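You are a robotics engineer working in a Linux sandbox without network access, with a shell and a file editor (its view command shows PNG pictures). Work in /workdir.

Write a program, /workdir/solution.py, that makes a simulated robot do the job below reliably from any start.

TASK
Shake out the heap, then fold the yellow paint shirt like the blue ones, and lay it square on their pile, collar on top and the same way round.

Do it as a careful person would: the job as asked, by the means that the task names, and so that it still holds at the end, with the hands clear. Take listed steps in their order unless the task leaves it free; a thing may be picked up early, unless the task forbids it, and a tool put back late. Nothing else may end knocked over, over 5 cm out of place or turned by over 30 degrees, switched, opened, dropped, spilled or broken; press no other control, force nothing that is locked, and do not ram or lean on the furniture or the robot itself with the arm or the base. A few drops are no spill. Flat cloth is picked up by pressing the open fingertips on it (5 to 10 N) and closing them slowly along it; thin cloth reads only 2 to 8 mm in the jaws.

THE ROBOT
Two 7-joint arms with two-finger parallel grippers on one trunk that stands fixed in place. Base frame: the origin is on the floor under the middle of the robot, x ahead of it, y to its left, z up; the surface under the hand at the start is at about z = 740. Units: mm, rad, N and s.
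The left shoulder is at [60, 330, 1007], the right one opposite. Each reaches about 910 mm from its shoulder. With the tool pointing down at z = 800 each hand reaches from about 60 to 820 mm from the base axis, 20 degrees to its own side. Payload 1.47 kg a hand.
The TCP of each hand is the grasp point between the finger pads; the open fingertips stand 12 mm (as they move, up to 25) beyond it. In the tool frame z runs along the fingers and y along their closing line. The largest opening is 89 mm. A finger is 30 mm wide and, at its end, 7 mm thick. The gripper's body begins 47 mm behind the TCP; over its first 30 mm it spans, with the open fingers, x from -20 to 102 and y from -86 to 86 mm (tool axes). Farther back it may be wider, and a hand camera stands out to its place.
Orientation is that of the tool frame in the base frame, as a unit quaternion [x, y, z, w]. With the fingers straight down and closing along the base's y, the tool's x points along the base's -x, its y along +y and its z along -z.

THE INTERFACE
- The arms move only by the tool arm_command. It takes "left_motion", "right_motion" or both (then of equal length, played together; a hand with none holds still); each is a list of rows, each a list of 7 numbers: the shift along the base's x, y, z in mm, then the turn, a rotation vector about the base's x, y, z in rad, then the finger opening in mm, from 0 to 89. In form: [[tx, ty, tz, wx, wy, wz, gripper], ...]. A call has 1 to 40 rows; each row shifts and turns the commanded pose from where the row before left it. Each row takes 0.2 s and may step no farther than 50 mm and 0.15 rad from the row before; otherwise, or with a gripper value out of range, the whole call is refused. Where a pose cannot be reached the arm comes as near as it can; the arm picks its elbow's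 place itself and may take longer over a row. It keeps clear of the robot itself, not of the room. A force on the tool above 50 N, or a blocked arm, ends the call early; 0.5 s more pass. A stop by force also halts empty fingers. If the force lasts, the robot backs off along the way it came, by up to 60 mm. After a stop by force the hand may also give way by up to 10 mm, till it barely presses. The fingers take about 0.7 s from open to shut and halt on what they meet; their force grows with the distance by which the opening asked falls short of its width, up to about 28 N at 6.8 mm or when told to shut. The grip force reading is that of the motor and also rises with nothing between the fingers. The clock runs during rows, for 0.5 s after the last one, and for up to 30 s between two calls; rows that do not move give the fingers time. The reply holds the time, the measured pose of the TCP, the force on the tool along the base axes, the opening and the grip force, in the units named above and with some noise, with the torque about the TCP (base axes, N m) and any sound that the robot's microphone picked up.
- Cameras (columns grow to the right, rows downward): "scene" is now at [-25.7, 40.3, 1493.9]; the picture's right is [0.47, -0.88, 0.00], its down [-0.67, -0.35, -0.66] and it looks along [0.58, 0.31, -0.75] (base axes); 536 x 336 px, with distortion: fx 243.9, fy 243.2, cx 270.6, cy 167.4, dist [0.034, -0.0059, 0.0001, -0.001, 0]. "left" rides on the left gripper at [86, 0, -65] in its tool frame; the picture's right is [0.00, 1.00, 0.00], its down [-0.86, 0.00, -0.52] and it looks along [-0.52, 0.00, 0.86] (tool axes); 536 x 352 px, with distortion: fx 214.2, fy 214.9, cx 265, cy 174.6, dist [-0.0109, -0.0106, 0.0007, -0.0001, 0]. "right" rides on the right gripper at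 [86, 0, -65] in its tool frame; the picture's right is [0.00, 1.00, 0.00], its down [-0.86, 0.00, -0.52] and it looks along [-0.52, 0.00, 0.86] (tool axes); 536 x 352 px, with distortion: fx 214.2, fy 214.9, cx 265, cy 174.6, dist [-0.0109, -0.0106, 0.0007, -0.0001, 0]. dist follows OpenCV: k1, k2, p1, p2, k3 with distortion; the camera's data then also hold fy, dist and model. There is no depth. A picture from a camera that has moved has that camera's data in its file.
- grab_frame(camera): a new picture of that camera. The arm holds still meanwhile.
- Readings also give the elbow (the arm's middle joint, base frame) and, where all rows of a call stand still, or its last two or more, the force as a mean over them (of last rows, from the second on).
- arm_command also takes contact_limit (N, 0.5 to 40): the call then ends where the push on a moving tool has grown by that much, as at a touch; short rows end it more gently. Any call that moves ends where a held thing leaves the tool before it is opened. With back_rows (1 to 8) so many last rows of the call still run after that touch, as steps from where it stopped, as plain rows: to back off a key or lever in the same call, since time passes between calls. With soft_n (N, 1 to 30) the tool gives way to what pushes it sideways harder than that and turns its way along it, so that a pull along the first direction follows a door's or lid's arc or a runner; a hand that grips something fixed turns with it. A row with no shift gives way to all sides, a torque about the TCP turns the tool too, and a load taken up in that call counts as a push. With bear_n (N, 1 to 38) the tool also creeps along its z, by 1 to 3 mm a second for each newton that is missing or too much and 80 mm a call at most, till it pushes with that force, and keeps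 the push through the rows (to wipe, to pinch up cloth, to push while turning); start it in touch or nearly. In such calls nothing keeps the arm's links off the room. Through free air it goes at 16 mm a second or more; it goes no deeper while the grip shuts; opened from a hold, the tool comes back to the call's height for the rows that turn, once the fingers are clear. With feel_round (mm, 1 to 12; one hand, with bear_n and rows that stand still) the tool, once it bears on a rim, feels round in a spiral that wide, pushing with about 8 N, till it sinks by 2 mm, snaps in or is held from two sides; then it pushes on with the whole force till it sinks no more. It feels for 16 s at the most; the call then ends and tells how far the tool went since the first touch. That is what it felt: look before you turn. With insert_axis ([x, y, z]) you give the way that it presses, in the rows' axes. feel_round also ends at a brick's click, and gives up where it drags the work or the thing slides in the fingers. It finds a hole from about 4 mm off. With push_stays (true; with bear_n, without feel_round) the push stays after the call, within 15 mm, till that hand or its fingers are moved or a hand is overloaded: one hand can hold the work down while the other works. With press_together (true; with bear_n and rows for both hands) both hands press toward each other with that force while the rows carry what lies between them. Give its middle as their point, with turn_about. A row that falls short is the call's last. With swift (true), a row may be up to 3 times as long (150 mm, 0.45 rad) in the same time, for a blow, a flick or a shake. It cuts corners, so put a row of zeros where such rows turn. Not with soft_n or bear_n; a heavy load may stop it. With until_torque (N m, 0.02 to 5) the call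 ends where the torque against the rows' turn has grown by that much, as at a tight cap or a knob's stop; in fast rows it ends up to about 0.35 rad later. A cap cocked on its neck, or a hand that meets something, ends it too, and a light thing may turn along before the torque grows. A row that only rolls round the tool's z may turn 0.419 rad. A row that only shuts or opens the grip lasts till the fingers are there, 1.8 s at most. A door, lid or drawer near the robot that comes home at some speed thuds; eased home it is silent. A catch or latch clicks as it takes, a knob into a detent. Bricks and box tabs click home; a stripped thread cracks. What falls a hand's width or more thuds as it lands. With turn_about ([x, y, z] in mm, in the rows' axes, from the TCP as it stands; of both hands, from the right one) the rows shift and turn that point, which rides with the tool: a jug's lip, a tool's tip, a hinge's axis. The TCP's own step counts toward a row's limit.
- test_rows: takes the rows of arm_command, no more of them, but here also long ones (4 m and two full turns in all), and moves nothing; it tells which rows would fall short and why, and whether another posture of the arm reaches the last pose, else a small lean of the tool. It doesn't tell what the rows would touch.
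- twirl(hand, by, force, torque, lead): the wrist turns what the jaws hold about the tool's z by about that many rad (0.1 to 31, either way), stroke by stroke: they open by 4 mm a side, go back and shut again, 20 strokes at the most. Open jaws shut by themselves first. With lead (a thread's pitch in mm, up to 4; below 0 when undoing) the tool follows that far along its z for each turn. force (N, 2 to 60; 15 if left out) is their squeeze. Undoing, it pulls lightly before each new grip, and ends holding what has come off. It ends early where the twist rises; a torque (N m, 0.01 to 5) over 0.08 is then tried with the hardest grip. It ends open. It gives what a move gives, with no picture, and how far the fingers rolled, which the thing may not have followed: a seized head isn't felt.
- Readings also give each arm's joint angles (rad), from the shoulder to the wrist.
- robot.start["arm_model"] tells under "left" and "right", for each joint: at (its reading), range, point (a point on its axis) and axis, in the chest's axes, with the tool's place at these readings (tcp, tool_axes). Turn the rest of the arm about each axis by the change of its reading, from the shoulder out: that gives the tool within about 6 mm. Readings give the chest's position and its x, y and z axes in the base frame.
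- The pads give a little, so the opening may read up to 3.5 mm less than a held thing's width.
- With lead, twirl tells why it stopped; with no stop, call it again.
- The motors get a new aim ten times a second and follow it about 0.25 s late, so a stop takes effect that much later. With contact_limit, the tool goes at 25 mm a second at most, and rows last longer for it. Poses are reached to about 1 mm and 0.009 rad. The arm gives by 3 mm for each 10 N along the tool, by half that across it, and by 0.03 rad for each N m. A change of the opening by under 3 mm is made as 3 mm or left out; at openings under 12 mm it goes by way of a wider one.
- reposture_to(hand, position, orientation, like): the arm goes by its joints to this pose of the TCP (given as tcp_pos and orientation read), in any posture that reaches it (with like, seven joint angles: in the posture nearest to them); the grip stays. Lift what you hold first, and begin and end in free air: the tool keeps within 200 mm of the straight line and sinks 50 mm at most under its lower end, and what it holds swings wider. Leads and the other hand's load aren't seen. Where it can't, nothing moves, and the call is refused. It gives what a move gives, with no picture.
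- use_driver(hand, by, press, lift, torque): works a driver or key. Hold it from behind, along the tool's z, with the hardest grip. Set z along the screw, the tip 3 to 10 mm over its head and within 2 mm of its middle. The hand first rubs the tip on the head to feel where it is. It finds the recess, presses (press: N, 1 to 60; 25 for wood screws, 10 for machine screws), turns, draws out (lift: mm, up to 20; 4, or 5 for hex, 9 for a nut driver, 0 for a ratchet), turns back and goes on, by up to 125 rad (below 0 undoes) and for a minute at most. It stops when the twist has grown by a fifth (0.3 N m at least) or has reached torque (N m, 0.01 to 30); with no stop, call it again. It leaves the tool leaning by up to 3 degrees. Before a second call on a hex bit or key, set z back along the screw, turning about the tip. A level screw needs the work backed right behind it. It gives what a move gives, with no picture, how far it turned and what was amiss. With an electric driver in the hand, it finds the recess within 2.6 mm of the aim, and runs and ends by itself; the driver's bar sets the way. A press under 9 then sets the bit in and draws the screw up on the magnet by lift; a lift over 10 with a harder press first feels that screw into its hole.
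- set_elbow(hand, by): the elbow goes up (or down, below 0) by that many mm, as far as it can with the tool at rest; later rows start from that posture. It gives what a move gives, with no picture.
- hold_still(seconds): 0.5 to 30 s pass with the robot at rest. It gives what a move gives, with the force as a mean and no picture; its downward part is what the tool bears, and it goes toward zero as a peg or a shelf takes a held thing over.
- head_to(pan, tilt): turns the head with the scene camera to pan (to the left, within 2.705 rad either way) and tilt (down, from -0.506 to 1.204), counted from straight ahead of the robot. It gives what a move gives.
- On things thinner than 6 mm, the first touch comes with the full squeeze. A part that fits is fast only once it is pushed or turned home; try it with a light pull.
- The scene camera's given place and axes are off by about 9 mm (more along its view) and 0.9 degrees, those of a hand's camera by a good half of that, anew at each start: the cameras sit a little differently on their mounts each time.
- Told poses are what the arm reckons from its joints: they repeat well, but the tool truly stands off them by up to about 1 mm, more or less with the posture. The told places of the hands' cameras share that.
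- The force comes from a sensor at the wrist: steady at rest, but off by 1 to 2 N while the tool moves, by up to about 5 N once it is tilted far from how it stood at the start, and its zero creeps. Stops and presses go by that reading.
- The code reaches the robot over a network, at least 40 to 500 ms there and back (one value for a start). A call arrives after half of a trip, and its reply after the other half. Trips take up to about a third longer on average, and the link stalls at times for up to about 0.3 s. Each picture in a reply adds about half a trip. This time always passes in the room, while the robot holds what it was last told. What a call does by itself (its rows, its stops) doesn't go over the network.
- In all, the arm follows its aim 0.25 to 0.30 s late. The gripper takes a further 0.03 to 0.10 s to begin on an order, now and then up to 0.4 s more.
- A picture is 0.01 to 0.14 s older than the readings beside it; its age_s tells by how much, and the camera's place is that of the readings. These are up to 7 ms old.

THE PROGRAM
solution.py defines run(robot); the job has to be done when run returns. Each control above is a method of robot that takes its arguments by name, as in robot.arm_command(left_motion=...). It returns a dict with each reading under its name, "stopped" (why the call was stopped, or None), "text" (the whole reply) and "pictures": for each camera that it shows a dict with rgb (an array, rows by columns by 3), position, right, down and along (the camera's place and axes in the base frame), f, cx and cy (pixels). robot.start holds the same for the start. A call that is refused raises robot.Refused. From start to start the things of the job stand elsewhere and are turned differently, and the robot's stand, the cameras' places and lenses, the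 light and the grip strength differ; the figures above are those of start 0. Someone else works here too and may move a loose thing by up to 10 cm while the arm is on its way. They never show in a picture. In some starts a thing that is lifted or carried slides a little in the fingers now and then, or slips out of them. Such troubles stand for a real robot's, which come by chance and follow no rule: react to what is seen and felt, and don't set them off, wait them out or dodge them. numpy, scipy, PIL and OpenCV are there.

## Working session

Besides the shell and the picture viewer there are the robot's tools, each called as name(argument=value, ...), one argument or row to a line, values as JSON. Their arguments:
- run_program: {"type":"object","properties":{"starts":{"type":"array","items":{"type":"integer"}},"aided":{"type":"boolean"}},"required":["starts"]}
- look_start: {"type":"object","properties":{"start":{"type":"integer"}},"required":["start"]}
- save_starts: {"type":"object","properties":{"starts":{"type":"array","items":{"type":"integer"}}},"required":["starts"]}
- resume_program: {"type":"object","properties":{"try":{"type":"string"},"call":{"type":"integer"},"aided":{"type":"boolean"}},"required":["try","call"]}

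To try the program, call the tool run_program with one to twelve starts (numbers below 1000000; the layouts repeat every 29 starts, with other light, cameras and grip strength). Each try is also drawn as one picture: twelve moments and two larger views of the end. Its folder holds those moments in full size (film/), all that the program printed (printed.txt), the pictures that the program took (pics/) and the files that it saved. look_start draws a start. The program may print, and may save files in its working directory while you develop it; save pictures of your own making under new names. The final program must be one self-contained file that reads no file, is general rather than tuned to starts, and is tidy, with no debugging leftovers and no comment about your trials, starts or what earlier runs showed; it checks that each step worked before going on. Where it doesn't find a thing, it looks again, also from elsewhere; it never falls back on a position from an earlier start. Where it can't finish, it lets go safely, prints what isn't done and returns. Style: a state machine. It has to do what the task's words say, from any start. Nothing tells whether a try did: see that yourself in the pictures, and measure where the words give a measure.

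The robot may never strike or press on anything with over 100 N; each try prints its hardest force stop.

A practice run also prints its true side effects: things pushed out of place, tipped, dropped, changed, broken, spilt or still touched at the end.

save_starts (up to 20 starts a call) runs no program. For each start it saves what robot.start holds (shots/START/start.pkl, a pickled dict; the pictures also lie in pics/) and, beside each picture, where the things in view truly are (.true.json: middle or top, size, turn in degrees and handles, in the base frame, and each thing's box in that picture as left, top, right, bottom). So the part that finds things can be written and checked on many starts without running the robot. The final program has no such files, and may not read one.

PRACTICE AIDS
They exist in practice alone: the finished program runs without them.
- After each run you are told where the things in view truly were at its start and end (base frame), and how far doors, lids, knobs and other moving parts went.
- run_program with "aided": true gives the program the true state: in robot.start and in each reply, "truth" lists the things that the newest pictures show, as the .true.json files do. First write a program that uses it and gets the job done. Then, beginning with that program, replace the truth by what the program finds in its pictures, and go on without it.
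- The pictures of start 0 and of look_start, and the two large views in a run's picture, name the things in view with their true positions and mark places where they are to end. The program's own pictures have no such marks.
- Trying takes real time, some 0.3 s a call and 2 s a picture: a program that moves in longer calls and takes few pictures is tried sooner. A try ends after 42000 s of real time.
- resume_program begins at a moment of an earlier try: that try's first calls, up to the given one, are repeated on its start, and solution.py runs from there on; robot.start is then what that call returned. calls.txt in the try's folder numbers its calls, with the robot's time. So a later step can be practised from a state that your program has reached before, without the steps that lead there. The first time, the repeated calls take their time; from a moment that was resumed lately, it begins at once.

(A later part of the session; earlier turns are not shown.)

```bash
        ol(**k); v=unit(D(20)); u=np.array([v[1],-v[0]]); o=np.array([e.x0+45,e.yP+100]); setup(o,u,v)
        m=np.zeros(vis.GX.shape,np.uint8); cv2.fillPoly(m,[vis.to_px([o+u*a+v*c for a,c in((-95,0),(95,0),(95,420),(-95,420))]).astype(np.int32)],1); e.mask=m>0
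    e.look=look2; e.fold_up()
E
python3 solution.py 0 | grep -E '^\[|!!!|Err|reach' | cut -c1-130; for s in 9 24 17 3; do echo $s; python3 solution.py $s 2>&1| grep -E -A1 '!!!|Err|reach' | cut -c1-130 ; done
```

```text
[1] look real 0 clock 2.4 stop 
[2] pic left real 0
[3] above real 0 clock 4.6 stop 
[4] pinch real 0 clock 6.4 stop 
[5] lift shake real 0 clock 10.2 stop 
[6] pic scene real 0
[7] lay real 0 clock 13.9 stop 
[8] look real 0 clock 16.1 stop 
[9] pic left real 0
[10] above real 1 clock 18.7 stop 
[11] pinch real 1 clock 20.5 stop 
[12] raise real 1 clock 22.3 stop 
[13] stretch real 1 clock 25.5 stop 
[14] shake real 1 clock 28.5 stop 
[15] pic scene real 1
[16] lay real 1 clock 32.2 stop 
[17] look real 1 clock 34.4 stop 
[18] pic left real 1
[19] above real 1 clock 37.0 stop 
[20] pinch real 1 clock 38.8 stop 
[21] lift shake real 1 clock 42.6 stop 
[22] pic scene real 1
[23] lay real 1 clock 46.5 stop 
[24] look real 1 clock 48.7 stop 
[25] pic left real 1
[26] above real 1 clock 51.3 stop 
[27] pinch real 1 clock 53.1 stop 
[28] raise real 1 clock 55.3 stop 
[29] stretch real 1 clock 57.3 stop 
[30] shake real 1 clock 60.3 stop 
[31] pic scene real 1
[32] lay real 1 clock 64.6 stop 
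[33] look real 1 clock 66.8 stop 
[34] pic left real 1
[35] above real 2 clock 69.4 stop 
[36] pinch real 2 clock 71.2 stop 
[37] flap real 2 clock 74.8 stop 
[38] look real 2 clock 77.0 stop 
[39] pic left real 2
[40] above real 2 clock 79.3 stop 
[41] pinch real 2 clock 81.1 stop 
[42] flap real 2 clock 84.7 stop 
[43] look real 2 clock 86.9 stop 
[44] pic left real 2
[45] above real 2 clock 89.2 stop 
[46] pinch real 2 clock 91.0 stop 
   !!! left 15 [438. 230. 796.] 0 0.0 [-0.93  0.17  1.16  2.53 -0.3   0.57  0.1 ] jump 0.43 low 946.0
[47] half real 2 clock 95.0 stop 
[48] look real 2 clock 97.0 stop 
[49] pic left real 2
[50] above real 3 clock 99.4 stop 
[51] pinch real 3 clock 101.2 stop 
[52] raise real 3 clock 104.2 stop 
[53] pic scene real 3
[54] zlay real 3 clock 108.7 stop 
[55] look real 3 clock 110.9 stop 
[56] pic left real 3
[57] above real 3 clock 113.5 stop 
[58] pinch real 3 clock 115.3 stop 
   !!! right 4 [ 522.  248. 1007.] 10 0.01 [ 0.69  0.99  0.35  0.55  0.02  1.44 -1.06] jump 0.07 low 1126.0
   !!! right 5 [ 522.  248. 1052.] 24 0.02 [ 0.68  0.94  0.39  0.55 -0.01  1.48 -1.03] jump 0.06 low 1142.0
   !!! right 7 [ 515.  161. 1050.] 0 0.0 [ 0.55  0.7   0.36  0.89  0.    1.46 -0.96] jump 0.49 low 1195.0
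[59] raise real 3 clock 119.3 stop 
[60] pic scene real 3
[61] pile real 3 clock 122.6 stop 
[62] let go real 3 clock 125.0 stop 
[63] pic left real 3
9
   !!! right 4 [ 626.  167. 1006.] 8 0.01 [ 0.75  0.99  0.01  0.52 -0.11  1.38  0.41] jump 0.17 low 1124.0
   !!! right 5 [ 626.  167. 1051.] 22 0.02 [ 0.77  0.93 -0.07  0.52 -0.04  1.44  0.39] jump 0.08 low 1141.0
   !!! right 6 [ 624.  123. 1050.] 3 0.01 [ 0.72  0.97 -0.08  0.4  -0.01  1.55  0.4 ] jump 0.11 low 1129.0
[59] raise real 4 clock 121.3 stop 
24
   !!! left 1 [396. 108. 858.] 0 0.0 [ 1.88 -0.2  -1.3   2.44 -0.27  0.77  0.41] jump 0.47 low 1008.0
[47] half real 3 clock 95.1 stop 
17
   !!! right 4 [ 476.  297. 1006.] 15 0.01 [ 1.07  1.   -0.13  0.5  -0.05  1.42  0.66] jump 0.12 low 1122.0
   !!! right 5 [ 476.  297. 1051.] 28 0.03 [ 1.08  0.94 -0.17  0.5  -0.01  1.47  0.64] jump 0.06 low 1138.0
   !!! right 6 [ 478.  251. 1050.] 5 0.01 [ 1.03  0.94 -0.16  0.47  0.01  1.56  0.63] jump 0.09 low 1139.0
   !!! right 7 [ 479.  205. 1049.] 0 0.0 [ 1.02  0.69 -0.16  0.87  0.01  1.44  0.62] jump 0.40 low 1197.0
[59] raise real 4 clock 122.5 stop 
3
   !!! left 11 [ 758.  678. 1110.] 3 0.01 [-0.45  0.96 -0.12  0.4   0.15  1.26  0.72] jump 0.15 low 1134.0
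[13] stretch real 1 clock 25.7 stop 
--
   !!! left 0 [ 771.  734. 1109.] 14 0.03 [-0.53  1.29 -0.19 -0.05  0.19  1.05  0.7 ] jump 0.45 low 1037.0
   !!! left 1 [ 771.  734. 1109.] 14 0.03 [-0.53  1.29 -0.19 -0.05  0.19  1.05  0.7 ] jump 0.00 low 1037.0
   !!! left 2 [ 771.  734. 1009.] 35 0.06 [-0.53  1.44 -0.19 -0.05  0.2   0.93  0.7 ] jump 0.15 low 993.0
   !!! left 3 [ 772.  735. 1009.] 35 0.06 [-0.53  1.44 -0.2  -0.05  0.2   0.93  0.7 ] jump 0.01 low 993.0
   !!! left 4 [ 772.  735. 1109.] 13 0.03 [-0.53  1.29 -0.2  -0.05  0.2   1.05  0.7 ] jump 0.15 low 1037.0
   !!! left 5 [ 772.  735. 1109.] 13 0.03 [-0.53  1.29 -0.2  -0.05  0.21  1.05  0.7 ] jump 0.00 low 1037.0
   !!! left 6 [ 772.  735. 1010.] 34 0.06 [-0.53  1.44 -0.21 -0.05  0.21  0.93  0.7 ] jump 0.15 low 994.0
   !!! left 7 [ 772.  735. 1010.] 34 0.06 [-0.53  1.44 -0.21 -0.05  0.22  0.94  0.7 ] jump 0.01 low 994.0
   !!! left 8 [ 773.  735. 1110.] 12 0.02 [-0.53  1.29 -0.21 -0.05  0.22  1.05  0.7 ] jump 0.15 low 1038.0
   !!! left 9 [ 773.  735. 1110.] 12 0.02 [-0.53  1.29 -0.22 -0.05  0.22  1.05  0.7 ] jump 0.00 low 1038.0
   !!! left 10 [ 773.  735. 1110.] 12 0.02 [-0.53  1.29 -0.22 -0.05  0.22  1.05  0.7 ] jump 0.00 low 1038.0
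[14] shake real 1 clock 28.7 stop 
--
   !!! left 0 [ 814.  730. 1114.] 7 0.01 [-0.5   1.37 -0.22 -0.05  0.23  0.8   0.66] jump 0.25 low 1017.0
   !!! left 1 [ 845.  718. 1113.] 4 0.0 [-0.47  1.45 -0.22 -0.05  0.23  0.51  0.63] jump 0.29 low 991.0
   !!! left 2 [ 844.  718. 1048.] 7 0.01 [-0.47  1.5  -0.23 -0.05  0.23  0.58  0.63] jump 0.07 low 975.0
   !!! left 3 [843. 717. 983.] 5 0.01 [-0.47  1.56 -0.23 -0.05  0.23  0.64  0.64] jump 0.06 low 959.0
   !!! left 4 [804. 715. 958.] 17 0.03 [-0.5   1.52 -0.22 -0.05  0.25  0.9   0.62] jump 0.26 low 972.0
   !!! left 5 [765. 713. 933.] 20 0.04 [-0.52  1.48 -0.22 -0.05  0.25  1.14  0.6 ] jump 0.24 low 981.0
   !!! left 6 [725. 711. 908.] 17 0.04 [-0.54  1.47 -0.22 -0.05  0.25  1.35  0.59] jump 0.21 low 986.0
   !!! left 7 [686. 709. 883.] 13 0.03 [-0.57  1.47 -0.23 -0.05  0.25  1.54  0.58] jump 0.18 low 986.0
   !!! left 8 [647. 707. 858.] 6 0.02 [-0.59  1.48 -0.24 -0.05  0.24  1.7   0.57] jump 0.16 low 982.0
   !!! left 9 [603. 705. 832.] 29 0.08 [-0.62  1.51 -0.24 -0.05  0.24  1.74  0.54] jump 0.04 low 974.0
   !!! left 10 [559. 702. 806.] 50 0.14 [-0.66  1.54 -0.25 -0.05  0.25  1.78  0.51] jump 0.04 low 959.0
   !!! left 11 [516. 700. 780.] 70 0.2 [-0.7   1.58 -0.26 -0.05  0.26  1.81  0.48] jump 0.04 low 931.0
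[16] lay real 1 clock 32.2 stop 
--
   !!! left 0 [562. 738. 783.] 10 0.03 [-0.7   1.58 -0.26 -0.05  0.26  1.81  0.48] jump 0.00 low 931.0
   !!! left 1 [554. 732. 783.] 20 0.06 [-0.7   1.58 -0.27 -0.05  0.27  1.81  0.48] jump 0.00 low 931.0
   !!! left 2 [547. 725. 892.] 21 0.06 [-0.7   1.4  -0.27 -0.05  0.27  1.96  0.48] jump 0.18 low 1006.0
   !!! left 3 [541. 655. 989.] 43 0.12 [-0.62  1.22 -0.27 -0.05  0.29  2.11  0.27] jump 0.21 low 1059.0
   !!! left 4 [ 536.  586. 1086.] 53 0.14 [-0.53  1.03 -0.27 -0.05  0.32  2.21  0.09] jump 0.19 low 1114.0
   !!! left 5 [ 530.  516. 1183.] 48 0.13 [-0.42  0.84 -0.29 -0.05  0.35  2.27 -0.08] jump 0.19 low 1164.0
   !!! left 6 [ 525.  446. 1280.] 30 0.08 [-0.29  0.67 -0.31 -0.05  0.36  2.27 -0.24] jump 0.17 low 1205.0
[17] look real 1 clock 34.4 stop 
--
   !!! left 0 [ 543.  495. 1218.] 27 0.07 [-0.38  0.8  -0.31 -0.05  0.38  2.28 -0.08] jump 0.16 low 1174.0
   !!! left 1 [ 544.  539. 1130.] 47 0.12 [-0.46  0.95 -0.33 -0.05  0.4   2.25  0.08] jump 0.16 low 1137.0
   !!! left 2 [ 545.  584. 1043.] 58 0.16 [-0.54  1.11 -0.36 -0.05  0.43  2.18  0.24] jump 0.16 low 1094.0
   !!! left 3 [547. 628. 956.] 60 0.17 [-0.6   1.27 -0.39 -0.05  0.45  2.08  0.41] jump 0.17 low 1048.0
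   !!! left 4 [548. 672. 869.] 53 0.15 [-0.65  1.43 -0.43 -0.05  0.47  1.95  0.59] jump 0.18 low 1002.0
   !!! left 5 [546. 672. 796.] 61 0.17 [-0.66  1.55 -0.45 -0.05  0.5   1.84  0.58] jump 0.13 low 947.0
   !!! left 6 [543. 671. 772.] 63 0.18 [-0.67  1.59 -0.48 -0.05  0.53  1.81  0.57] jump 0.04 low 921.0
[19] above real 1 clock 37.0 stop 
--
   !!! left 1 [622. 688. 970.] 3 0.01 [-0.63  1.29 -0.47 -0.05  0.55  1.91  0.45] jump 0.23 low 1043.0
   !!! left 2 [ 649.  666. 1046.] 10 0.03 [-0.58  1.18 -0.47 -0.05  0.55  1.83  0.32] jump 0.12 low 1074.0
   !!! left 3 [ 677.  645. 1122.] 13 0.04 [-0.53  1.09 -0.48 -0.05  0.55  1.72  0.2 ] jump 0.12 low 1101.0
   !!! left 4 [ 705.  623. 1198.] 12 0.03 [-0.47  1.02 -0.51 -0.05  0.54  1.58  0.09] jump 0.14 low 1121.0
   !!! left 5 [ 732.  602. 1274.] 8 0.02 [-0.41  0.97 -0.55 -0.05  0.52  1.4  -0.03] jump 0.18 low 1135.0
   !!! left 8 [ 760.  580. 1250.] 43 0.09 [-0.35  1.06 -0.63 -0.05  0.49  1.15 -0.11] jump 0.11 low 1114.0
   !!! left 9 [ 760.  580. 1250.] 45 0.1 [-0.35  1.06 -0.66 -0.05  0.51  1.14 -0.11] jump 0.03 low 1114.0
   !!! left 10 [ 760.  580. 1350.] 6 0.01 [-0.35  0.95 -0.65 -0.05  0.52  1.15 -0.13] jump 0.11 low 1143.0
   !!! left 11 [ 760.  580. 1350.] 7 0.02 [-0.35  0.95 -0.66 -0.05  0.52  1.14 -0.13] jump 0.01 low 1142.0
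   !!! left 12 [ 760.  580. 1250.] 50 0.1 [-0.34  1.07 -0.71 -0.05  0.54  1.11 -0.11] jump 0.11 low 1114.0
   !!! left 13 [ 760.  580. 1250.] 52 0.11 [-0.34  1.07 -0.74 -0.05  0.57  1.09 -0.11] jump 0.04 low 1114.0
   !!! left 14 [ 760.  580. 1350.] 12 0.03 [-0.35  0.96 -0.74 -0.05  0.58  1.11 -0.14] jump 0.11 low 1144.0
   !!! left 15 [ 760.  580. 1350.] 14 0.03 [-0.35  0.96 -0.75 -0.05  0.59  1.1  -0.14] jump 0.01 low 1143.0
[21] lift shake real 2 clock 42.8 stop 
--
   !!! left 0 [ 749.  573. 1303.] 4 0.01 [-0.34  0.95 -0.74 -0.05  0.6   1.34 -0.17] jump 0.24 low 1146.0
   !!! left 1 [ 729.  563. 1247.] 4 0.01 [-0.34  0.96 -0.73 -0.05  0.62  1.55 -0.19] jump 0.21 low 1143.0
   !!! left 2 [ 693.  535. 1199.] 20 0.06 [-0.32  0.96 -0.74 -0.05  0.63  1.74 -0.19] jump 0.18 low 1143.0
   !!! left 3 [ 657.  506. 1152.] 36 0.1 [-0.29  0.98 -0.76 -0.05  0.66  1.9  -0.18] jump 0.17 low 1139.0
   !!! left 4 [ 621.  478. 1104.] 52 0.15 [-0.27  1.01 -0.79 -0.05  0.7   2.05 -0.16] jump 0.15 low 1132.0
   !!! left 5 [ 585.  450. 1056.] 68 0.19 [-0.24  1.06 -0.84 -0.05  0.77  2.18 -0.14] jump 0.13 low 1121.0
   !!! left 6 [ 549.  422. 1008.] 86 0.22 [-0.22  1.12 -0.9  -0.05  0.86  2.29 -0.11] jump 0.11 low 1105.0
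   !!! left 7 [513. 394. 964.] 121 0.31 [-0.18  1.17 -1.   -0.05  0.97  2.32 -0.07] jump 0.11 low 1094.0
   !!! left 8 [478. 366. 919.] 155 0.4 [-0.13  1.24 -1.13 -0.05  1.11  2.33 -0.02] jump 0.14 low 1082.0
   !!! left 9 [442. 338. 874.] 186 0.48 [-0.07  1.32 -1.27 -0.05  1.25  2.33  0.03] jump 0.14 low 1058.0
   !!! left 10 [406. 310. 830.] 214 0.56 [-0.    1.41 -1.39 -0.05  1.37  2.3   0.1 ] jump 0.12 low 994.0
   !!! left 11 [370. 282. 785.] 236 0.63 [ 0.09  1.52 -1.48 -0.05  1.47  2.25  0.19] jump 0.11 low 920.0
[23] lay real 2 clock 46.3 stop 
--
   !!! left 0 [569. 251. 797.] 34 0.09 [ 0.09  1.52 -1.49 -0.05  1.49  2.25  0.21] jump 0.02 low 920.0
   !!! left 1 [536. 256. 795.] 67 0.18 [ 0.09  1.52 -1.51 -0.05  1.51  2.25  0.22] jump 0.02 low 920.0
   !!! left 2 [503. 261. 903.] 93 0.23 [ 0.08  1.3  -1.52 -0.05  1.53  2.42  0.24] jump 0.21 low 1053.0
   !!! left 3 [508. 307. 997.] 94 0.23 [-0.    1.09 -1.56 -0.05  1.53  2.46  0.11] jump 0.21 low 1141.0
   !!! left 4 [ 514.  354. 1091.] 82 0.2 [-0.11  0.9  -1.57 -0.05  1.55  2.45 -0.02] jump 0.19 low 1189.0
   !!! left 5 [ 519.  400. 1186.] 59 0.15 [-0.23  0.74 -1.55 -0.05  1.58  2.39 -0.14] jump 0.16 low 1223.0
   !!! left 6 [ 525.  446. 1280.] 29 0.08 [-0.39  0.61 -1.49 -0.05  1.63  2.29 -0.23] jump 0.15 low 1244.0
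[24] look real 2 clock 48.5 stop 
--
   !!! left 0 [ 564.  417. 1217.] 29 0.08 [-0.28  0.74 -1.53 -0.05  1.61  2.29 -0.17] jump 0.13 low 1222.0
   !!! left 1 [ 587.  383. 1130.] 50 0.13 [-0.18  0.88 -1.56 -0.05  1.6   2.25 -0.11] jump 0.14 low 1193.0
   !!! left 2 [ 609.  349. 1043.] 61 0.17 [-0.11  1.04 -1.59 -0.05  1.61  2.18 -0.05] jump 0.16 low 1156.0
   !!! left 3 [632. 315. 956.] 63 0.18 [-0.04  1.2  -1.61 -0.05  1.61  2.08  0.02] jump 0.16 low 1115.0
   !!! left 4 [655. 281. 869.] 55 0.16 [ 0.02  1.36 -1.62 -0.05  1.63  1.96  0.07] jump 0.16 low 1028.0
   !!! left 5 [652. 281. 795.] 64 0.18 [ 0.02  1.49 -1.64 -0.05  1.64  1.84  0.07] jump 0.13 low 948.0
   !!! left 6 [650. 280. 772.] 67 0.19 [ 0.02  1.53 -1.65 -0.05  1.64  1.8   0.07] jump 0.04 low 922.0
[26] above real 2 clock 51.1 stop 
--
   !!! left 2 [717. 308. 959.] 9 0.03 [-0.03  1.24 -1.64 -0.05  1.64  1.93  0.21] jump 0.16 low 1106.0
   !!! left 3 [ 717.  342. 1023.] 17 0.05 [-0.08  1.14 -1.63 -0.05  1.64  1.91  0.34] jump 0.13 low 1133.0
   !!! left 4 [ 717.  376. 1087.] 21 0.06 [-0.14  1.05 -1.62 -0.05  1.65  1.87  0.47] jump 0.13 low 1156.0
   !!! left 5 [ 717.  410. 1152.] 22 0.06 [-0.21  0.96 -1.61 -0.05  1.66  1.81  0.61] jump 0.13 low 1176.0
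   !!! left 6 [ 718.  443. 1216.] 19 0.06 [-0.27  0.89 -1.58 -0.05  1.68  1.72  0.74] jump 0.13 low 1192.0
   !!! left 7 [ 718.  477. 1280.] 14 0.04 [-0.34  0.83 -1.56 -0.05  1.71  1.62  0.88] jump 0.14 low 1203.0
[28] raise real 2 clock 55.3 stop 
--
   !!! left 5 [ 727.  511. 1280.] 2 0.01 [-0.37  0.85 -1.59 -0.05  1.68  1.6   0.85] jump 0.01 low 1201.0
[29] stretch real 2 clock 57.3 stop 
--
   !!! left 0 [ 735.  538. 1281.] 9 0.02 [-0.38  0.87 -1.61 -0.05  1.66  1.49  0.81] jump 0.11 low 1197.0
   !!! left 1 [ 735.  538. 1281.] 10 0.03 [-0.38  0.87 -1.61 -0.05  1.66  1.49  0.81] jump 0.00 low 1197.0
   !!! left 2 [ 735.  537. 1181.] 46 0.12 [-0.38  0.99 -1.62 -0.05  1.67  1.47  0.81] jump 0.12 low 1170.0
   !!! left 3 [ 735.  537. 1181.] 46 0.12 [-0.38  0.99 -1.63 -0.05  1.67  1.47  0.81] jump 0.00 low 1170.0
   !!! left 4 [ 735.  537. 1281.] 10 0.03 [-0.38  0.87 -1.62 -0.05  1.67  1.49  0.81] jump 0.12 low 1197.0
   !!! left 5 [ 735.  537. 1281.] 10 0.03 [-0.38  0.87 -1.62 -0.05  1.67  1.49  0.81] jump 0.00 low 1197.0
   !!! left 6 [ 734.  537. 1180.] 47 0.12 [-0.38  0.99 -1.63 -0.05  1.67  1.47  0.81] jump 0.12 low 1170.0
   !!! left 7 [ 734.  537. 1180.] 47 0.12 [-0.38  0.99 -1.63 -0.05  1.68  1.47  0.81] jump 0.00 low 1170.0
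   !!! left 8 [ 734.  537. 1280.] 11 0.03 [-0.38  0.87 -1.62 -0.05  1.68  1.49  0.81] jump 0.12 low 1197.0
   !!! left 9 [ 734.  537. 1280.] 11 0.03 [-0.38  0.87 -1.62 -0.05  1.68  1.49  0.81] jump 0.00 low 1197.0
   !!! left 10 [ 734.  537. 1280.] 11 0.03 [-0.38  0.87 -1.62 -0.05  1.68  1.49  0.81] jump 0.00 low 1197.0
[30] shake real 3 clock 60.3 stop 
--
   !!! left 2 [ 781.  526. 1221.] 4 0.01 [-0.34  0.98 -1.63 -0.05  1.68  1.42  0.72] jump 0.09 low 1172.0
   !!! left 3 [ 780.  526. 1155.] 5 0.01 [-0.34  1.05 -1.64 -0.05  1.68  1.5   0.72] jump 0.08 low 1157.0
   !!! left 4 [ 746.  536. 1123.] 17 0.05 [-0.37  1.05 -1.63 -0.05  1.68  1.61  0.72] jump 0.12 low 1155.0
   !!! left 5 [ 711.  547. 1090.] 28 0.08 [-0.41  1.07 -1.63 -0.05  1.69  1.72  0.72] jump 0.11 low 1151.0
   !!! left 6 [ 676.  557. 1058.] 39 0.11 [-0.44  1.09 -1.63 -0.05  1.69  1.82  0.71] jump 0.10 low 1146.0
   !!! left 7 [ 642.  568. 1025.] 49 0.14 [-0.48  1.11 -1.63 -0.05  1.69  1.91  0.7 ] jump 0.09 low 1139.0
   !!! left 8 [607. 578. 992.] 58 0.17 [-0.51  1.15 -1.64 -0.05  1.69  1.99  0.69] jump 0.08 low 1130.0
   !!! left 9 [573. 589. 960.] 67 0.19 [-0.55  1.19 -1.65 -0.05  1.69  2.06  0.67] jump 0.07 low 1120.0
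   !!! left 10 [538. 599. 927.] 75 0.21 [-0.58  1.24 -1.67 -0.05  1.68  2.12  0.65] jump 0.06 low 1097.0
   !!! left 11 [506. 608. 898.] 94 0.26 [-0.63  1.28 -1.67 -0.05  1.68  2.12  0.63] jump 0.04 low 1068.0
   !!! left 12 [473. 617. 868.] 111 0.31 [-0.67  1.33 -1.68 -0.05  1.69  2.12  0.6 ] jump 0.05 low 1036.0
   !!! left 13 [440. 625. 839.] 127 0.36 [-0.73  1.38 -1.69 -0.05  1.69  2.11  0.58] jump 0.05 low 1002.0
   !!! left 14 [408. 634. 809.] 141 0.4 [-0.78  1.44 -1.7  -0.05  1.69  2.09  0.54] jump 0.06 low 965.0
   !!! left 15 [375. 643. 780.] 153 0.43 [-0.85  1.5  -1.7  -0.05  1.7   2.07  0.5 ] jump 0.06 low 925.0
[32] lay real 3 clock 64.6 stop 
--
   !!! left 0 [468. 735. 788.] 22 0.06 [-0.85  1.5  -1.7  -0.05  1.7   2.07  0.5 ] jump 0.00 low 925.0
   !!! left 1 [453. 720. 787.] 44 0.12 [-0.85  1.5  -1.7  -0.05  1.7   2.07  0.5 ] jump 0.00 low 925.0
   !!! left 2 [437. 704. 895.] 57 0.15 [-0.85  1.31 -1.69 -0.05  1.7   2.23  0.5 ] jump 0.19 low 1048.0
   !!! left 3 [459. 640. 991.] 71 0.18 [-0.73  1.12 -1.68 -0.05  1.7   2.32  0.29] jump 0.21 low 1141.0
   !!! left 4 [ 481.  575. 1088.] 71 0.18 [-0.6   0.92 -1.67 -0.05  1.69  2.37  0.1 ] jump 0.19 low 1188.0
   !!! left 5 [ 503.  511. 1184.] 58 0.15 [-0.46  0.74 -1.67 -0.05  1.68  2.35 -0.08] jump 0.19 low 1226.0
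   !!! left 6 [ 525.  446. 1280.] 34 0.09 [-0.31  0.6  -1.68 -0.05  1.66  2.27 -0.28] jump 0.19 low 1252.0
[33] look real 3 clock 66.8 stop 
--
   !!! left 0 [ 593.  448. 1221.] 14 0.04 [-0.25  0.76 -1.71 -0.05  1.64  2.21 -0.02] jump 0.26 low 1225.0
   !!! left 1 [ 642.  446. 1134.] 20 0.06 [-0.22  0.92 -1.74 -0.05  1.63  2.11  0.25] jump 0.27 low 1191.0
   !!! left 2 [ 691.  444. 1047.] 17 0.05 [-0.19  1.09 -1.76 -0.05  1.63  1.97  0.52] jump 0.27 low 1152.0
   !!! left 3 [740. 441. 960.] 6 0.02 [-0.17  1.25 -1.77 -0.05  1.63  1.82  0.79] jump 0.27 low 1110.0
   !!! left 4 [789. 439. 873.] 5 0.01 [ 0.04  1.44 -1.84  0.29  1.63  1.67  0.92] jump 0.34 low 1020.0
[35] above real 3 clock 69.4 stop 
--
   !!! left 0 [775. 442. 817.] 3 0.01 [-0.17  1.48 -1.81 -0.05  1.66  1.57  1.05] jump 0.07 low 965.0
   !!! left 1 [750. 452. 852.] 15 0.04 [-0.18  1.42 -1.81 -0.05  1.66  1.66  1.03] jump 0.09 low 1001.0
   !!! left 2 [714. 467. 875.] 33 0.09 [-0.21  1.37 -1.82 -0.05  1.66  1.75  1.  ] jump 0.09 low 1029.0
   !!! left 3 [670. 484. 884.] 56 0.16 [-0.24  1.34 -1.82 -0.05  1.66  1.83  0.96] jump 0.08 low 1044.0
   !!! left 4 [627. 502. 878.] 79 0.23 [-0.28  1.34 -1.84 -0.05  1.66  1.89  0.93] jump 0.06 low 1042.0
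   !!! left 5 [590. 516. 856.] 101 0.29 [-0.32  1.36 -1.85 -0.05  1.67  1.91  0.9 ] jump 0.04 low 1021.0
   !!! left 6 [566. 526. 824.] 117 0.34 [-0.34  1.42 -1.87 -0.05  1.68  1.89  0.88] jump 0.06 low 984.0
   !!! left 7 [557. 530. 785.] 125 0.36 [-0.35  1.49 -1.89 -0.05  1.68  1.83  0.89] jump 0.07 low 937.0
[37] flap real 3 clock 73.6 stop 
--
   !!! left 0 [657. 559. 792.] 21 0.06 [-0.35  1.49 -1.89 -0.05  1.69  1.83  0.89] jump 0.00 low 937.0
   !!! left 1 [637. 553. 790.] 42 0.12 [-0.35  1.49 -1.89 -0.05  1.69  1.83  0.89] jump 0.00 low 937.0
   !!! left 2 [617. 547. 899.] 53 0.15 [-0.35  1.3  -1.89 -0.05  1.69  1.98  0.86] jump 0.19 low 1057.0
   !!! left 3 [578. 510. 999.] 77 0.21 [-0.32  1.1  -1.86 -0.05  1.71  2.14  0.46] jump 0.39 low 1154.0
   !!! left 4 [ 538.  474. 1100.] 90 0.24 [-0.32  0.88 -1.81 -0.05  1.74  2.25  0.08] jump 0.38 low 1203.0
   !!! left 5 [ 499.  437. 1200.] 87 0.23 [-0.34  0.66 -1.72 -0.05  1.79  2.32 -0.26] jump 0.35 low 1243.0
[38] look real 4 clock 75.6 stop 
--
   !!! left 0 [ 519.  486. 1172.] 45 0.11 [-0.45  0.78 -1.69 -0.05  1.81  2.39 -0.05] jump 0.21 low 1220.0
   !!! left 1 [ 485.  523. 1077.] 86 0.21 [-0.55  0.92 -1.67 -0.05  1.8   2.4   0.14] jump 0.19 low 1187.0
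   !!! left 2 [452. 560. 981.] 117 0.3 [-0.66  1.1  -1.66 -0.05  1.78  2.36  0.32] jump 0.18 low 1144.0
   !!! left 3 [419. 597. 885.] 136 0.36 [-0.75  1.29 -1.66 -0.05  1.76  2.27  0.5 ] jump 0.19 low 1058.0
   !!! left 4 [410. 595. 803.] 150 0.42 [-0.77  1.46 -1.65 -0.05  1.76  2.14  0.46] jump 0.17 low 952.0
   !!! left 5 [402. 593. 772.] 158 0.44 [-0.8   1.53 -1.63 -0.05  1.75  2.08  0.43] jump 0.07 low 910.0
[40] above real 4 clock 77.9 stop 
--
   !!! left 0 [492. 671. 788.] 29 0.08 [-0.79  1.51 -1.63 -0.05  1.75  2.13  0.44] jump 0.05 low 919.0
   !!! left 1 [465. 644. 797.] 58 0.16 [-0.78  1.5  -1.63 -0.05  1.74  2.18  0.45] jump 0.05 low 929.0
   !!! left 2 [437. 616. 807.] 87 0.23 [-0.77  1.48 -1.63 -0.05  1.73  2.23  0.46] jump 0.05 low 940.0
   !!! left 3 [410. 589. 817.] 117 0.31 [-0.75  1.46 -1.63 -0.05  1.72  2.28  0.48] jump 0.05 low 952.0
   !!! left 4 [435. 579. 852.] 112 0.29 [-0.7   1.39 -1.61 -0.05  1.71  2.3   0.54] jump 0.07 low 1000.0
   !!! left 5 [471. 565. 875.] 101 0.27 [-0.63  1.34 -1.61 -0.05  1.71  2.27  0.62] jump 0.08 low 1032.0
   !!! left 6 [515. 547. 884.] 88 0.24 [-0.56  1.32 -1.61 -0.05  1.7   2.21  0.69] jump 0.08 low 1044.0
   !!! left 7 [558. 530. 878.] 76 0.21 [-0.48  1.33 -1.62 -0.05  1.7   2.13  0.76] jump 0.09 low 1037.0
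   !!! left 8 [595. 515. 856.] 67 0.19 [-0.42  1.38 -1.63 -0.05  1.69  2.02  0.82] jump 0.10 low 1014.0
   !!! left 9 [619. 505. 824.] 63 0.18 [-0.38  1.43 -1.65 -0.05  1.68  1.92  0.86] jump 0.10 low 978.0
   !!! left 10 [628. 501. 785.] 66 0.19 [-0.36  1.5  -1.67 -0.05  1.67  1.82  0.88] jump 0.09 low 937.0
[42] flap real 4 clock 82.7 stop 
--
   !!! left 0 [682. 518. 789.] 9 0.03 [-0.36  1.5  -1.67 -0.05  1.67  1.82  0.88] jump 0.00 low 937.0
   !!! left 1 [673. 515. 788.] 19 0.05 [-0.36  1.5  -1.67 -0.05  1.68  1.82  0.88] jump 0.00 low 937.0
   !!! left 2 [664. 512. 898.] 19 0.05 [-0.36  1.32 -1.66 -0.05  1.67  1.98  0.88] jump 0.18 low 1050.0
   !!! left 3 [623. 493. 973.] 46 0.13 [-0.35  1.18 -1.66 -0.05  1.67  2.09  0.59] jump 0.29 low 1124.0
   !!! left 4 [ 581.  475. 1049.] 67 0.18 [-0.35  1.02 -1.65 -0.05  1.68  2.19  0.31] jump 0.28 low 1164.0
   !!! left 5 [ 540.  456. 1124.] 80 0.21 [-0.35  0.85 -1.63 -0.05  1.69  2.27  0.03] jump 0.28 low 1203.0
   !!! left 6 [ 499.  437. 1200.] 84 0.22 [-0.36  0.67 -1.59 -0.05  1.7   2.33 -0.24] jump 0.27 low 1237.0
[43] look real 4 clock 84.9 stop 
--
   !!! left 0 [ 538.  402. 1171.] 47 0.12 [-0.24  0.78 -1.63 -0.05  1.67  2.39 -0.26] jump 0.13 low 1217.0
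   !!! left 1 [ 526.  354. 1077.] 88 0.22 [-0.11  0.92 -1.66 -0.05  1.66  2.39 -0.26] jump 0.14 low 1188.0
   !!! left 2 [515. 306. 982.] 118 0.3 [ 0.    1.09 -1.68 -0.05  1.66  2.35 -0.25] jump 0.17 low 1148.0
   !!! left 3 [503. 258. 888.] 135 0.36 [ 0.11  1.28 -1.7  -0.05  1.67  2.26 -0.23] jump 0.19 low 1062.0
   !!! left 4 [495. 255. 807.] 151 0.42 [ 0.13  1.45 -1.72 -0.05  1.68  2.13 -0.21] jump 0.16 low 959.0
   !!! left 5 [487. 253. 776.] 160 0.45 [ 0.14  1.51 -1.74 -0.05  1.68  2.07 -0.19] jump 0.06 low 919.0
[45] above real 4 clock 87.3 stop 
--
   !!! left 0 [605. 230. 793.] 27 0.07 [ 0.14  1.5  -1.73 -0.05  1.69  2.14 -0.2 ] jump 0.06 low 926.0
   !!! left 1 [566. 240. 802.] 54 0.15 [ 0.13  1.48 -1.74 -0.05  1.69  2.2  -0.2 ] jump 0.06 low 934.0
   !!! left 2 [528. 250. 811.] 81 0.22 [ 0.13  1.47 -1.74 -0.05  1.69  2.26 -0.21] jump 0.06 low 943.0
   !!! left 3 [489. 259. 820.] 109 0.28 [ 0.12  1.45 -1.74 -0.05  1.69  2.32 -0.22] jump 0.06 low 952.0
   !!! left 4 [496. 277. 858.] 107 0.27 [ 0.08  1.37 -1.74 -0.05  1.68  2.36 -0.26] jump 0.08 low 1001.0
   !!! left 5 [508. 306. 890.] 102 0.26 [ 0.02  1.31 -1.75 -0.05  1.68  2.38 -0.33] jump 0.07 low 1042.0
   !!! left 6 [523. 344. 915.] 92 0.23 [-0.05  1.26 -1.76 -0.05  1.67  2.38 -0.42] jump 0.09 low 1073.0
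   !!! left 7 [532. 366. 923.] 88 0.22 [-0.1   1.24 -1.76 -0.05  1.67  2.36 -0.47] jump 0.05 low 1084.0
   !!! left 8 [541. 387. 931.] 84 0.21 [-0.14  1.22 -1.77 -0.05  1.68  2.34 -0.51] jump 0.04 low 1094.0
   !!! left 9 [550. 411. 935.] 79 0.2 [-0.18  1.22 -1.77 -0.05  1.68  2.31 -0.56] jump 0.05 low 1098.0
   !!! left 10 [560. 434. 938.] 73 0.19 [-0.23  1.21 -1.77 -0.05  1.69  2.28 -0.6 ] jump 0.04 low 1102.0
   !!! left 11 [569. 458. 936.] 69 0.18 [-0.27  1.22 -1.77 -0.05  1.69  2.24 -0.64] jump 0.04 low 1100.0
   !!! left 12 [579. 481. 934.] 63 0.17 [-0.31  1.23 -1.77 -0.05  1.7   2.2  -0.67] jump 0.04 low 1098.0
   !!! left 13 [588. 503. 927.] 59 0.16 [-0.35  1.24 -1.76 -0.05  1.71  2.15 -0.71] jump 0.05 low 1090.0
   !!! left 14 [596. 525. 920.] 54 0.15 [-0.39  1.26 -1.76 -0.05  1.71  2.1  -0.74] jump 0.05 low 1082.0
   !!! left 15 [612. 563. 898.] 45 0.13 [-0.45  1.3  -1.76 -0.05  1.72  2.01 -0.79] jump 0.09 low 1056.0
   !!! left 16 [623. 591. 868.] 39 0.11 [-0.49  1.36 -1.75 -0.05  1.73  1.92 -0.83] jump 0.09 low 1024.0
   !!! left 17 [631. 610. 833.] 37 0.11 [-0.51  1.42 -1.75 -0.05  1.74  1.83 -0.85] jump 0.09 low 987.0
   !!! left 18 [633. 616. 796.] 39 0.11 [-0.53  1.49 -1.75 -0.05  1.75  1.76 -0.86] jump 0.08 low 947.0
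[47] half real 5 clock 93.7 stop 
--
   !!! left 0 [662. 630. 798.] 6 0.02 [-0.53  1.49 -1.74 -0.05  1.75  1.76 -0.86] jump 0.00 low 947.0
   !!! left 1 [656. 627. 798.] 13 0.04 [-0.53  1.49 -1.74 -0.05  1.75  1.76 -0.86] jump 0.00 low 947.0
   !!! left 2 [650. 624. 907.] 9 0.03 [-0.53  1.31 -1.73 -0.05  1.74  1.9  -0.86] jump 0.18 low 1059.0
   !!! left 3 [600. 562. 971.] 55 0.15 [-0.5   1.18 -1.69 -0.05  1.77  2.05 -0.68] jump 0.18 low 1126.0
   !!! left 4 [ 549.  499. 1036.] 94 0.26 [-0.45  1.02 -1.65 -0.05  1.77  2.19 -0.48] jump 0.20 low 1164.0
   !!! left 5 [ 499.  437. 1100.] 124 0.32 [-0.38  0.83 -1.61 -0.05  1.76  2.32 -0.26] jump 0.23 low 1205.0
[48] look real 5 clock 95.7 stop 
--
   !!! left 0 [ 583.  508. 1109.] 21 0.05 [-0.48  0.95 -1.58 -0.05  1.79  2.28 -0.04] jump 0.22 low 1177.0
   !!! left 1 [ 580.  553. 1036.] 37 0.1 [-0.57  1.08 -1.57 -0.05  1.8   2.21  0.16] jump 0.21 low 1145.0
   !!! left 2 [576. 598. 963.] 47 0.13 [-0.64  1.21 -1.57 -0.05  1.8   2.11  0.37] jump 0.21 low 1110.0
   !!! left 3 [573. 643. 890.] 52 0.15 [-0.7   1.34 -1.58 -0.05  1.78  1.97  0.58] jump 0.21 low 1047.0
   !!! left 4 [558. 638. 806.] 75 0.22 [-0.71  1.48 -1.57 -0.05  1.78  1.85  0.54] jump 0.14 low 957.0
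   !!! left 5 [543. 634. 772.] 92 0.26 [-0.73  1.54 -1.56 -0.05  1.79  1.8   0.5 ] jump 0.06 low 918.0
[50] above real 5 clock 98.0 stop 
--
   !!! left 4 [ 643.  602. 1008.] 3 0.01 [-0.56  1.16 -1.58 -0.05  1.74  2.02  0.37] jump 0.09 low 1124.0
   !!! left 5 [ 656.  558. 1050.] 3 0.01 [-0.48  1.09 -1.59 -0.05  1.72  2.04  0.28] jump 0.09 low 1143.0
[52] raise real 5 clock 102.8 stop 
--
   !!! left 4 [ 710.  397. 1005.] 3 0.01 [-0.15  1.16 -1.68 -0.05  1.64  1.98  0.21] jump 0.04 low 1129.0
   !!! left 5 [719. 373. 983.] 3 0.01 [-0.11  1.2  -1.68 -0.05  1.64  1.95  0.25] jump 0.04 low 1118.0
   !!! left 9 [726. 355. 925.] 8 0.02 [-0.1   1.29 -1.67 -0.05  1.66  1.89  0.28] jump 0.05 low 1077.0
   !!! left 10 [715. 385. 913.] 13 0.04 [-0.14  1.31 -1.67 -0.05  1.66  1.9   0.23] jump 0.05 low 1066.0
   !!! left 11 [707. 407. 895.] 20 0.06 [-0.18  1.33 -1.67 -0.05  1.66  1.89  0.2 ] jump 0.04 low 1048.0
   !!! left 12 [699. 429. 876.] 26 0.07 [-0.21  1.36 -1.68 -0.05  1.67  1.87  0.17] jump 0.04 low 1031.0
   !!! left 13 [691. 451. 858.] 31 0.09 [-0.25  1.39 -1.68 -0.05  1.67  1.85  0.13] jump 0.04 low 1012.0
   !!! left 14 [686. 463. 831.] 35 0.1 [-0.27  1.43 -1.68 -0.05  1.68  1.81  0.11] jump 0.04 low 985.0
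   !!! left 15 [682. 475. 805.] 39 0.11 [-0.29  1.48 -1.68 -0.05  1.68  1.77  0.09] jump 0.04 low 957.0
   !!! left 16 [678. 487. 778.] 41 0.12 [-0.32  1.52 -1.69 -0.05  1.69  1.73  0.07] jump 0.04 low 929.0
[54] zlay real 6 clock 107.3 stop 
--
   !!! left 0 [712. 495. 779.] 6 0.02 [-0.32  1.52 -1.69 -0.05  1.69  1.73  0.07] jump 0.00 low 929.0
   !!! left 1 [706. 494. 779.] 12 0.03 [-0.32  1.52 -1.69 -0.05  1.69  1.73  0.07] jump 0.00 low 929.0
   !!! left 2 [701. 493. 889.] 9 0.03 [-0.32  1.35 -1.68 -0.05  1.69  1.88  0.08] jump 0.18 low 1040.0
   !!! left 3 [646. 455. 967.] 45 0.13 [-0.29  1.19 -1.66 -0.05  1.69  2.04  0.03] jump 0.16 low 1119.0
   !!! left 4 [ 590.  418. 1045.] 72 0.2 [-0.25  1.02 -1.64 -0.05  1.7   2.19 -0.01] jump 0.17 low 1163.0
   !!! left 5 [ 535.  381. 1122.] 89 0.23 [-0.21  0.83 -1.63 -0.05  1.69  2.32 -0.04] jump 0.19 low 1206.0
   !!! left 6 [ 480.  344. 1200.] 92 0.23 [-0.14  0.64 -1.62 -0.05  1.69  2.41 -0.05] jump 0.20 low 1244.0
[55] look real 6 clock 109.5 stop 
--
   !!! left 0 [ 536.  366. 1179.] 41 0.1 [-0.18  0.77 -1.62 -0.05  1.69  2.42 -0.01] jump 0.13 low 1219.0
   !!! left 1 [ 535.  386. 1083.] 74 0.18 [-0.22  0.93 -1.62 -0.05  1.69  2.39  0.04] jump 0.16 low 1185.0
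   !!! left 2 [535. 407. 988.] 98 0.25 [-0.25  1.1  -1.63 -0.05  1.69  2.32  0.08] jump 0.17 low 1142.0
   !!! left 3 [535. 427. 893.] 109 0.29 [-0.29  1.29 -1.65 -0.05  1.69  2.22  0.12] jump 0.19 low 1062.0
   !!! left 4 [526. 427. 810.] 128 0.36 [-0.3   1.45 -1.66 -0.05  1.7   2.09  0.11] jump 0.16 low 964.0
   !!! left 5 [516. 427. 778.] 140 0.4 [-0.3   1.51 -1.66 -0.05  1.71  2.03  0.09] jump 0.06 low 924.0
[57] above real 6 clock 111.9 stop 
--
   !!! left 4 [ 652.  460. 1011.] 5 0.01 [-0.01  1.19 -1.8   0.41  1.59  2.27 -0.13] jump 0.26 low 1126.0
   !!! left 5 [ 652.  460. 1056.] 18 0.02 [ 0.01  1.12 -1.86  0.41  1.62  2.32 -0.13] jump 0.07 low 1148.0
   !!! right 5 [ 576.  263. 1052.] 12 0.01 [ 0.94  0.99 -0.06  0.48 -0.2   1.27  0.59] jump 0.34 low 1124.0
[59] raise real 6 clock 117.7 stop 
```

```bash
cd /workdir; wc -l solution.py dev/*.py; ls runs
```

```text
  172 solution.py
   20 dev/a.py
   23 dev/geo.py
   56 dev/kin.py
  149 dev/lib.py
   12 dev/mont.py
   69 dev/vis.py
  501 total
002_start1
004_start0
005_start0
005_start2
005_start24
005_start6
```

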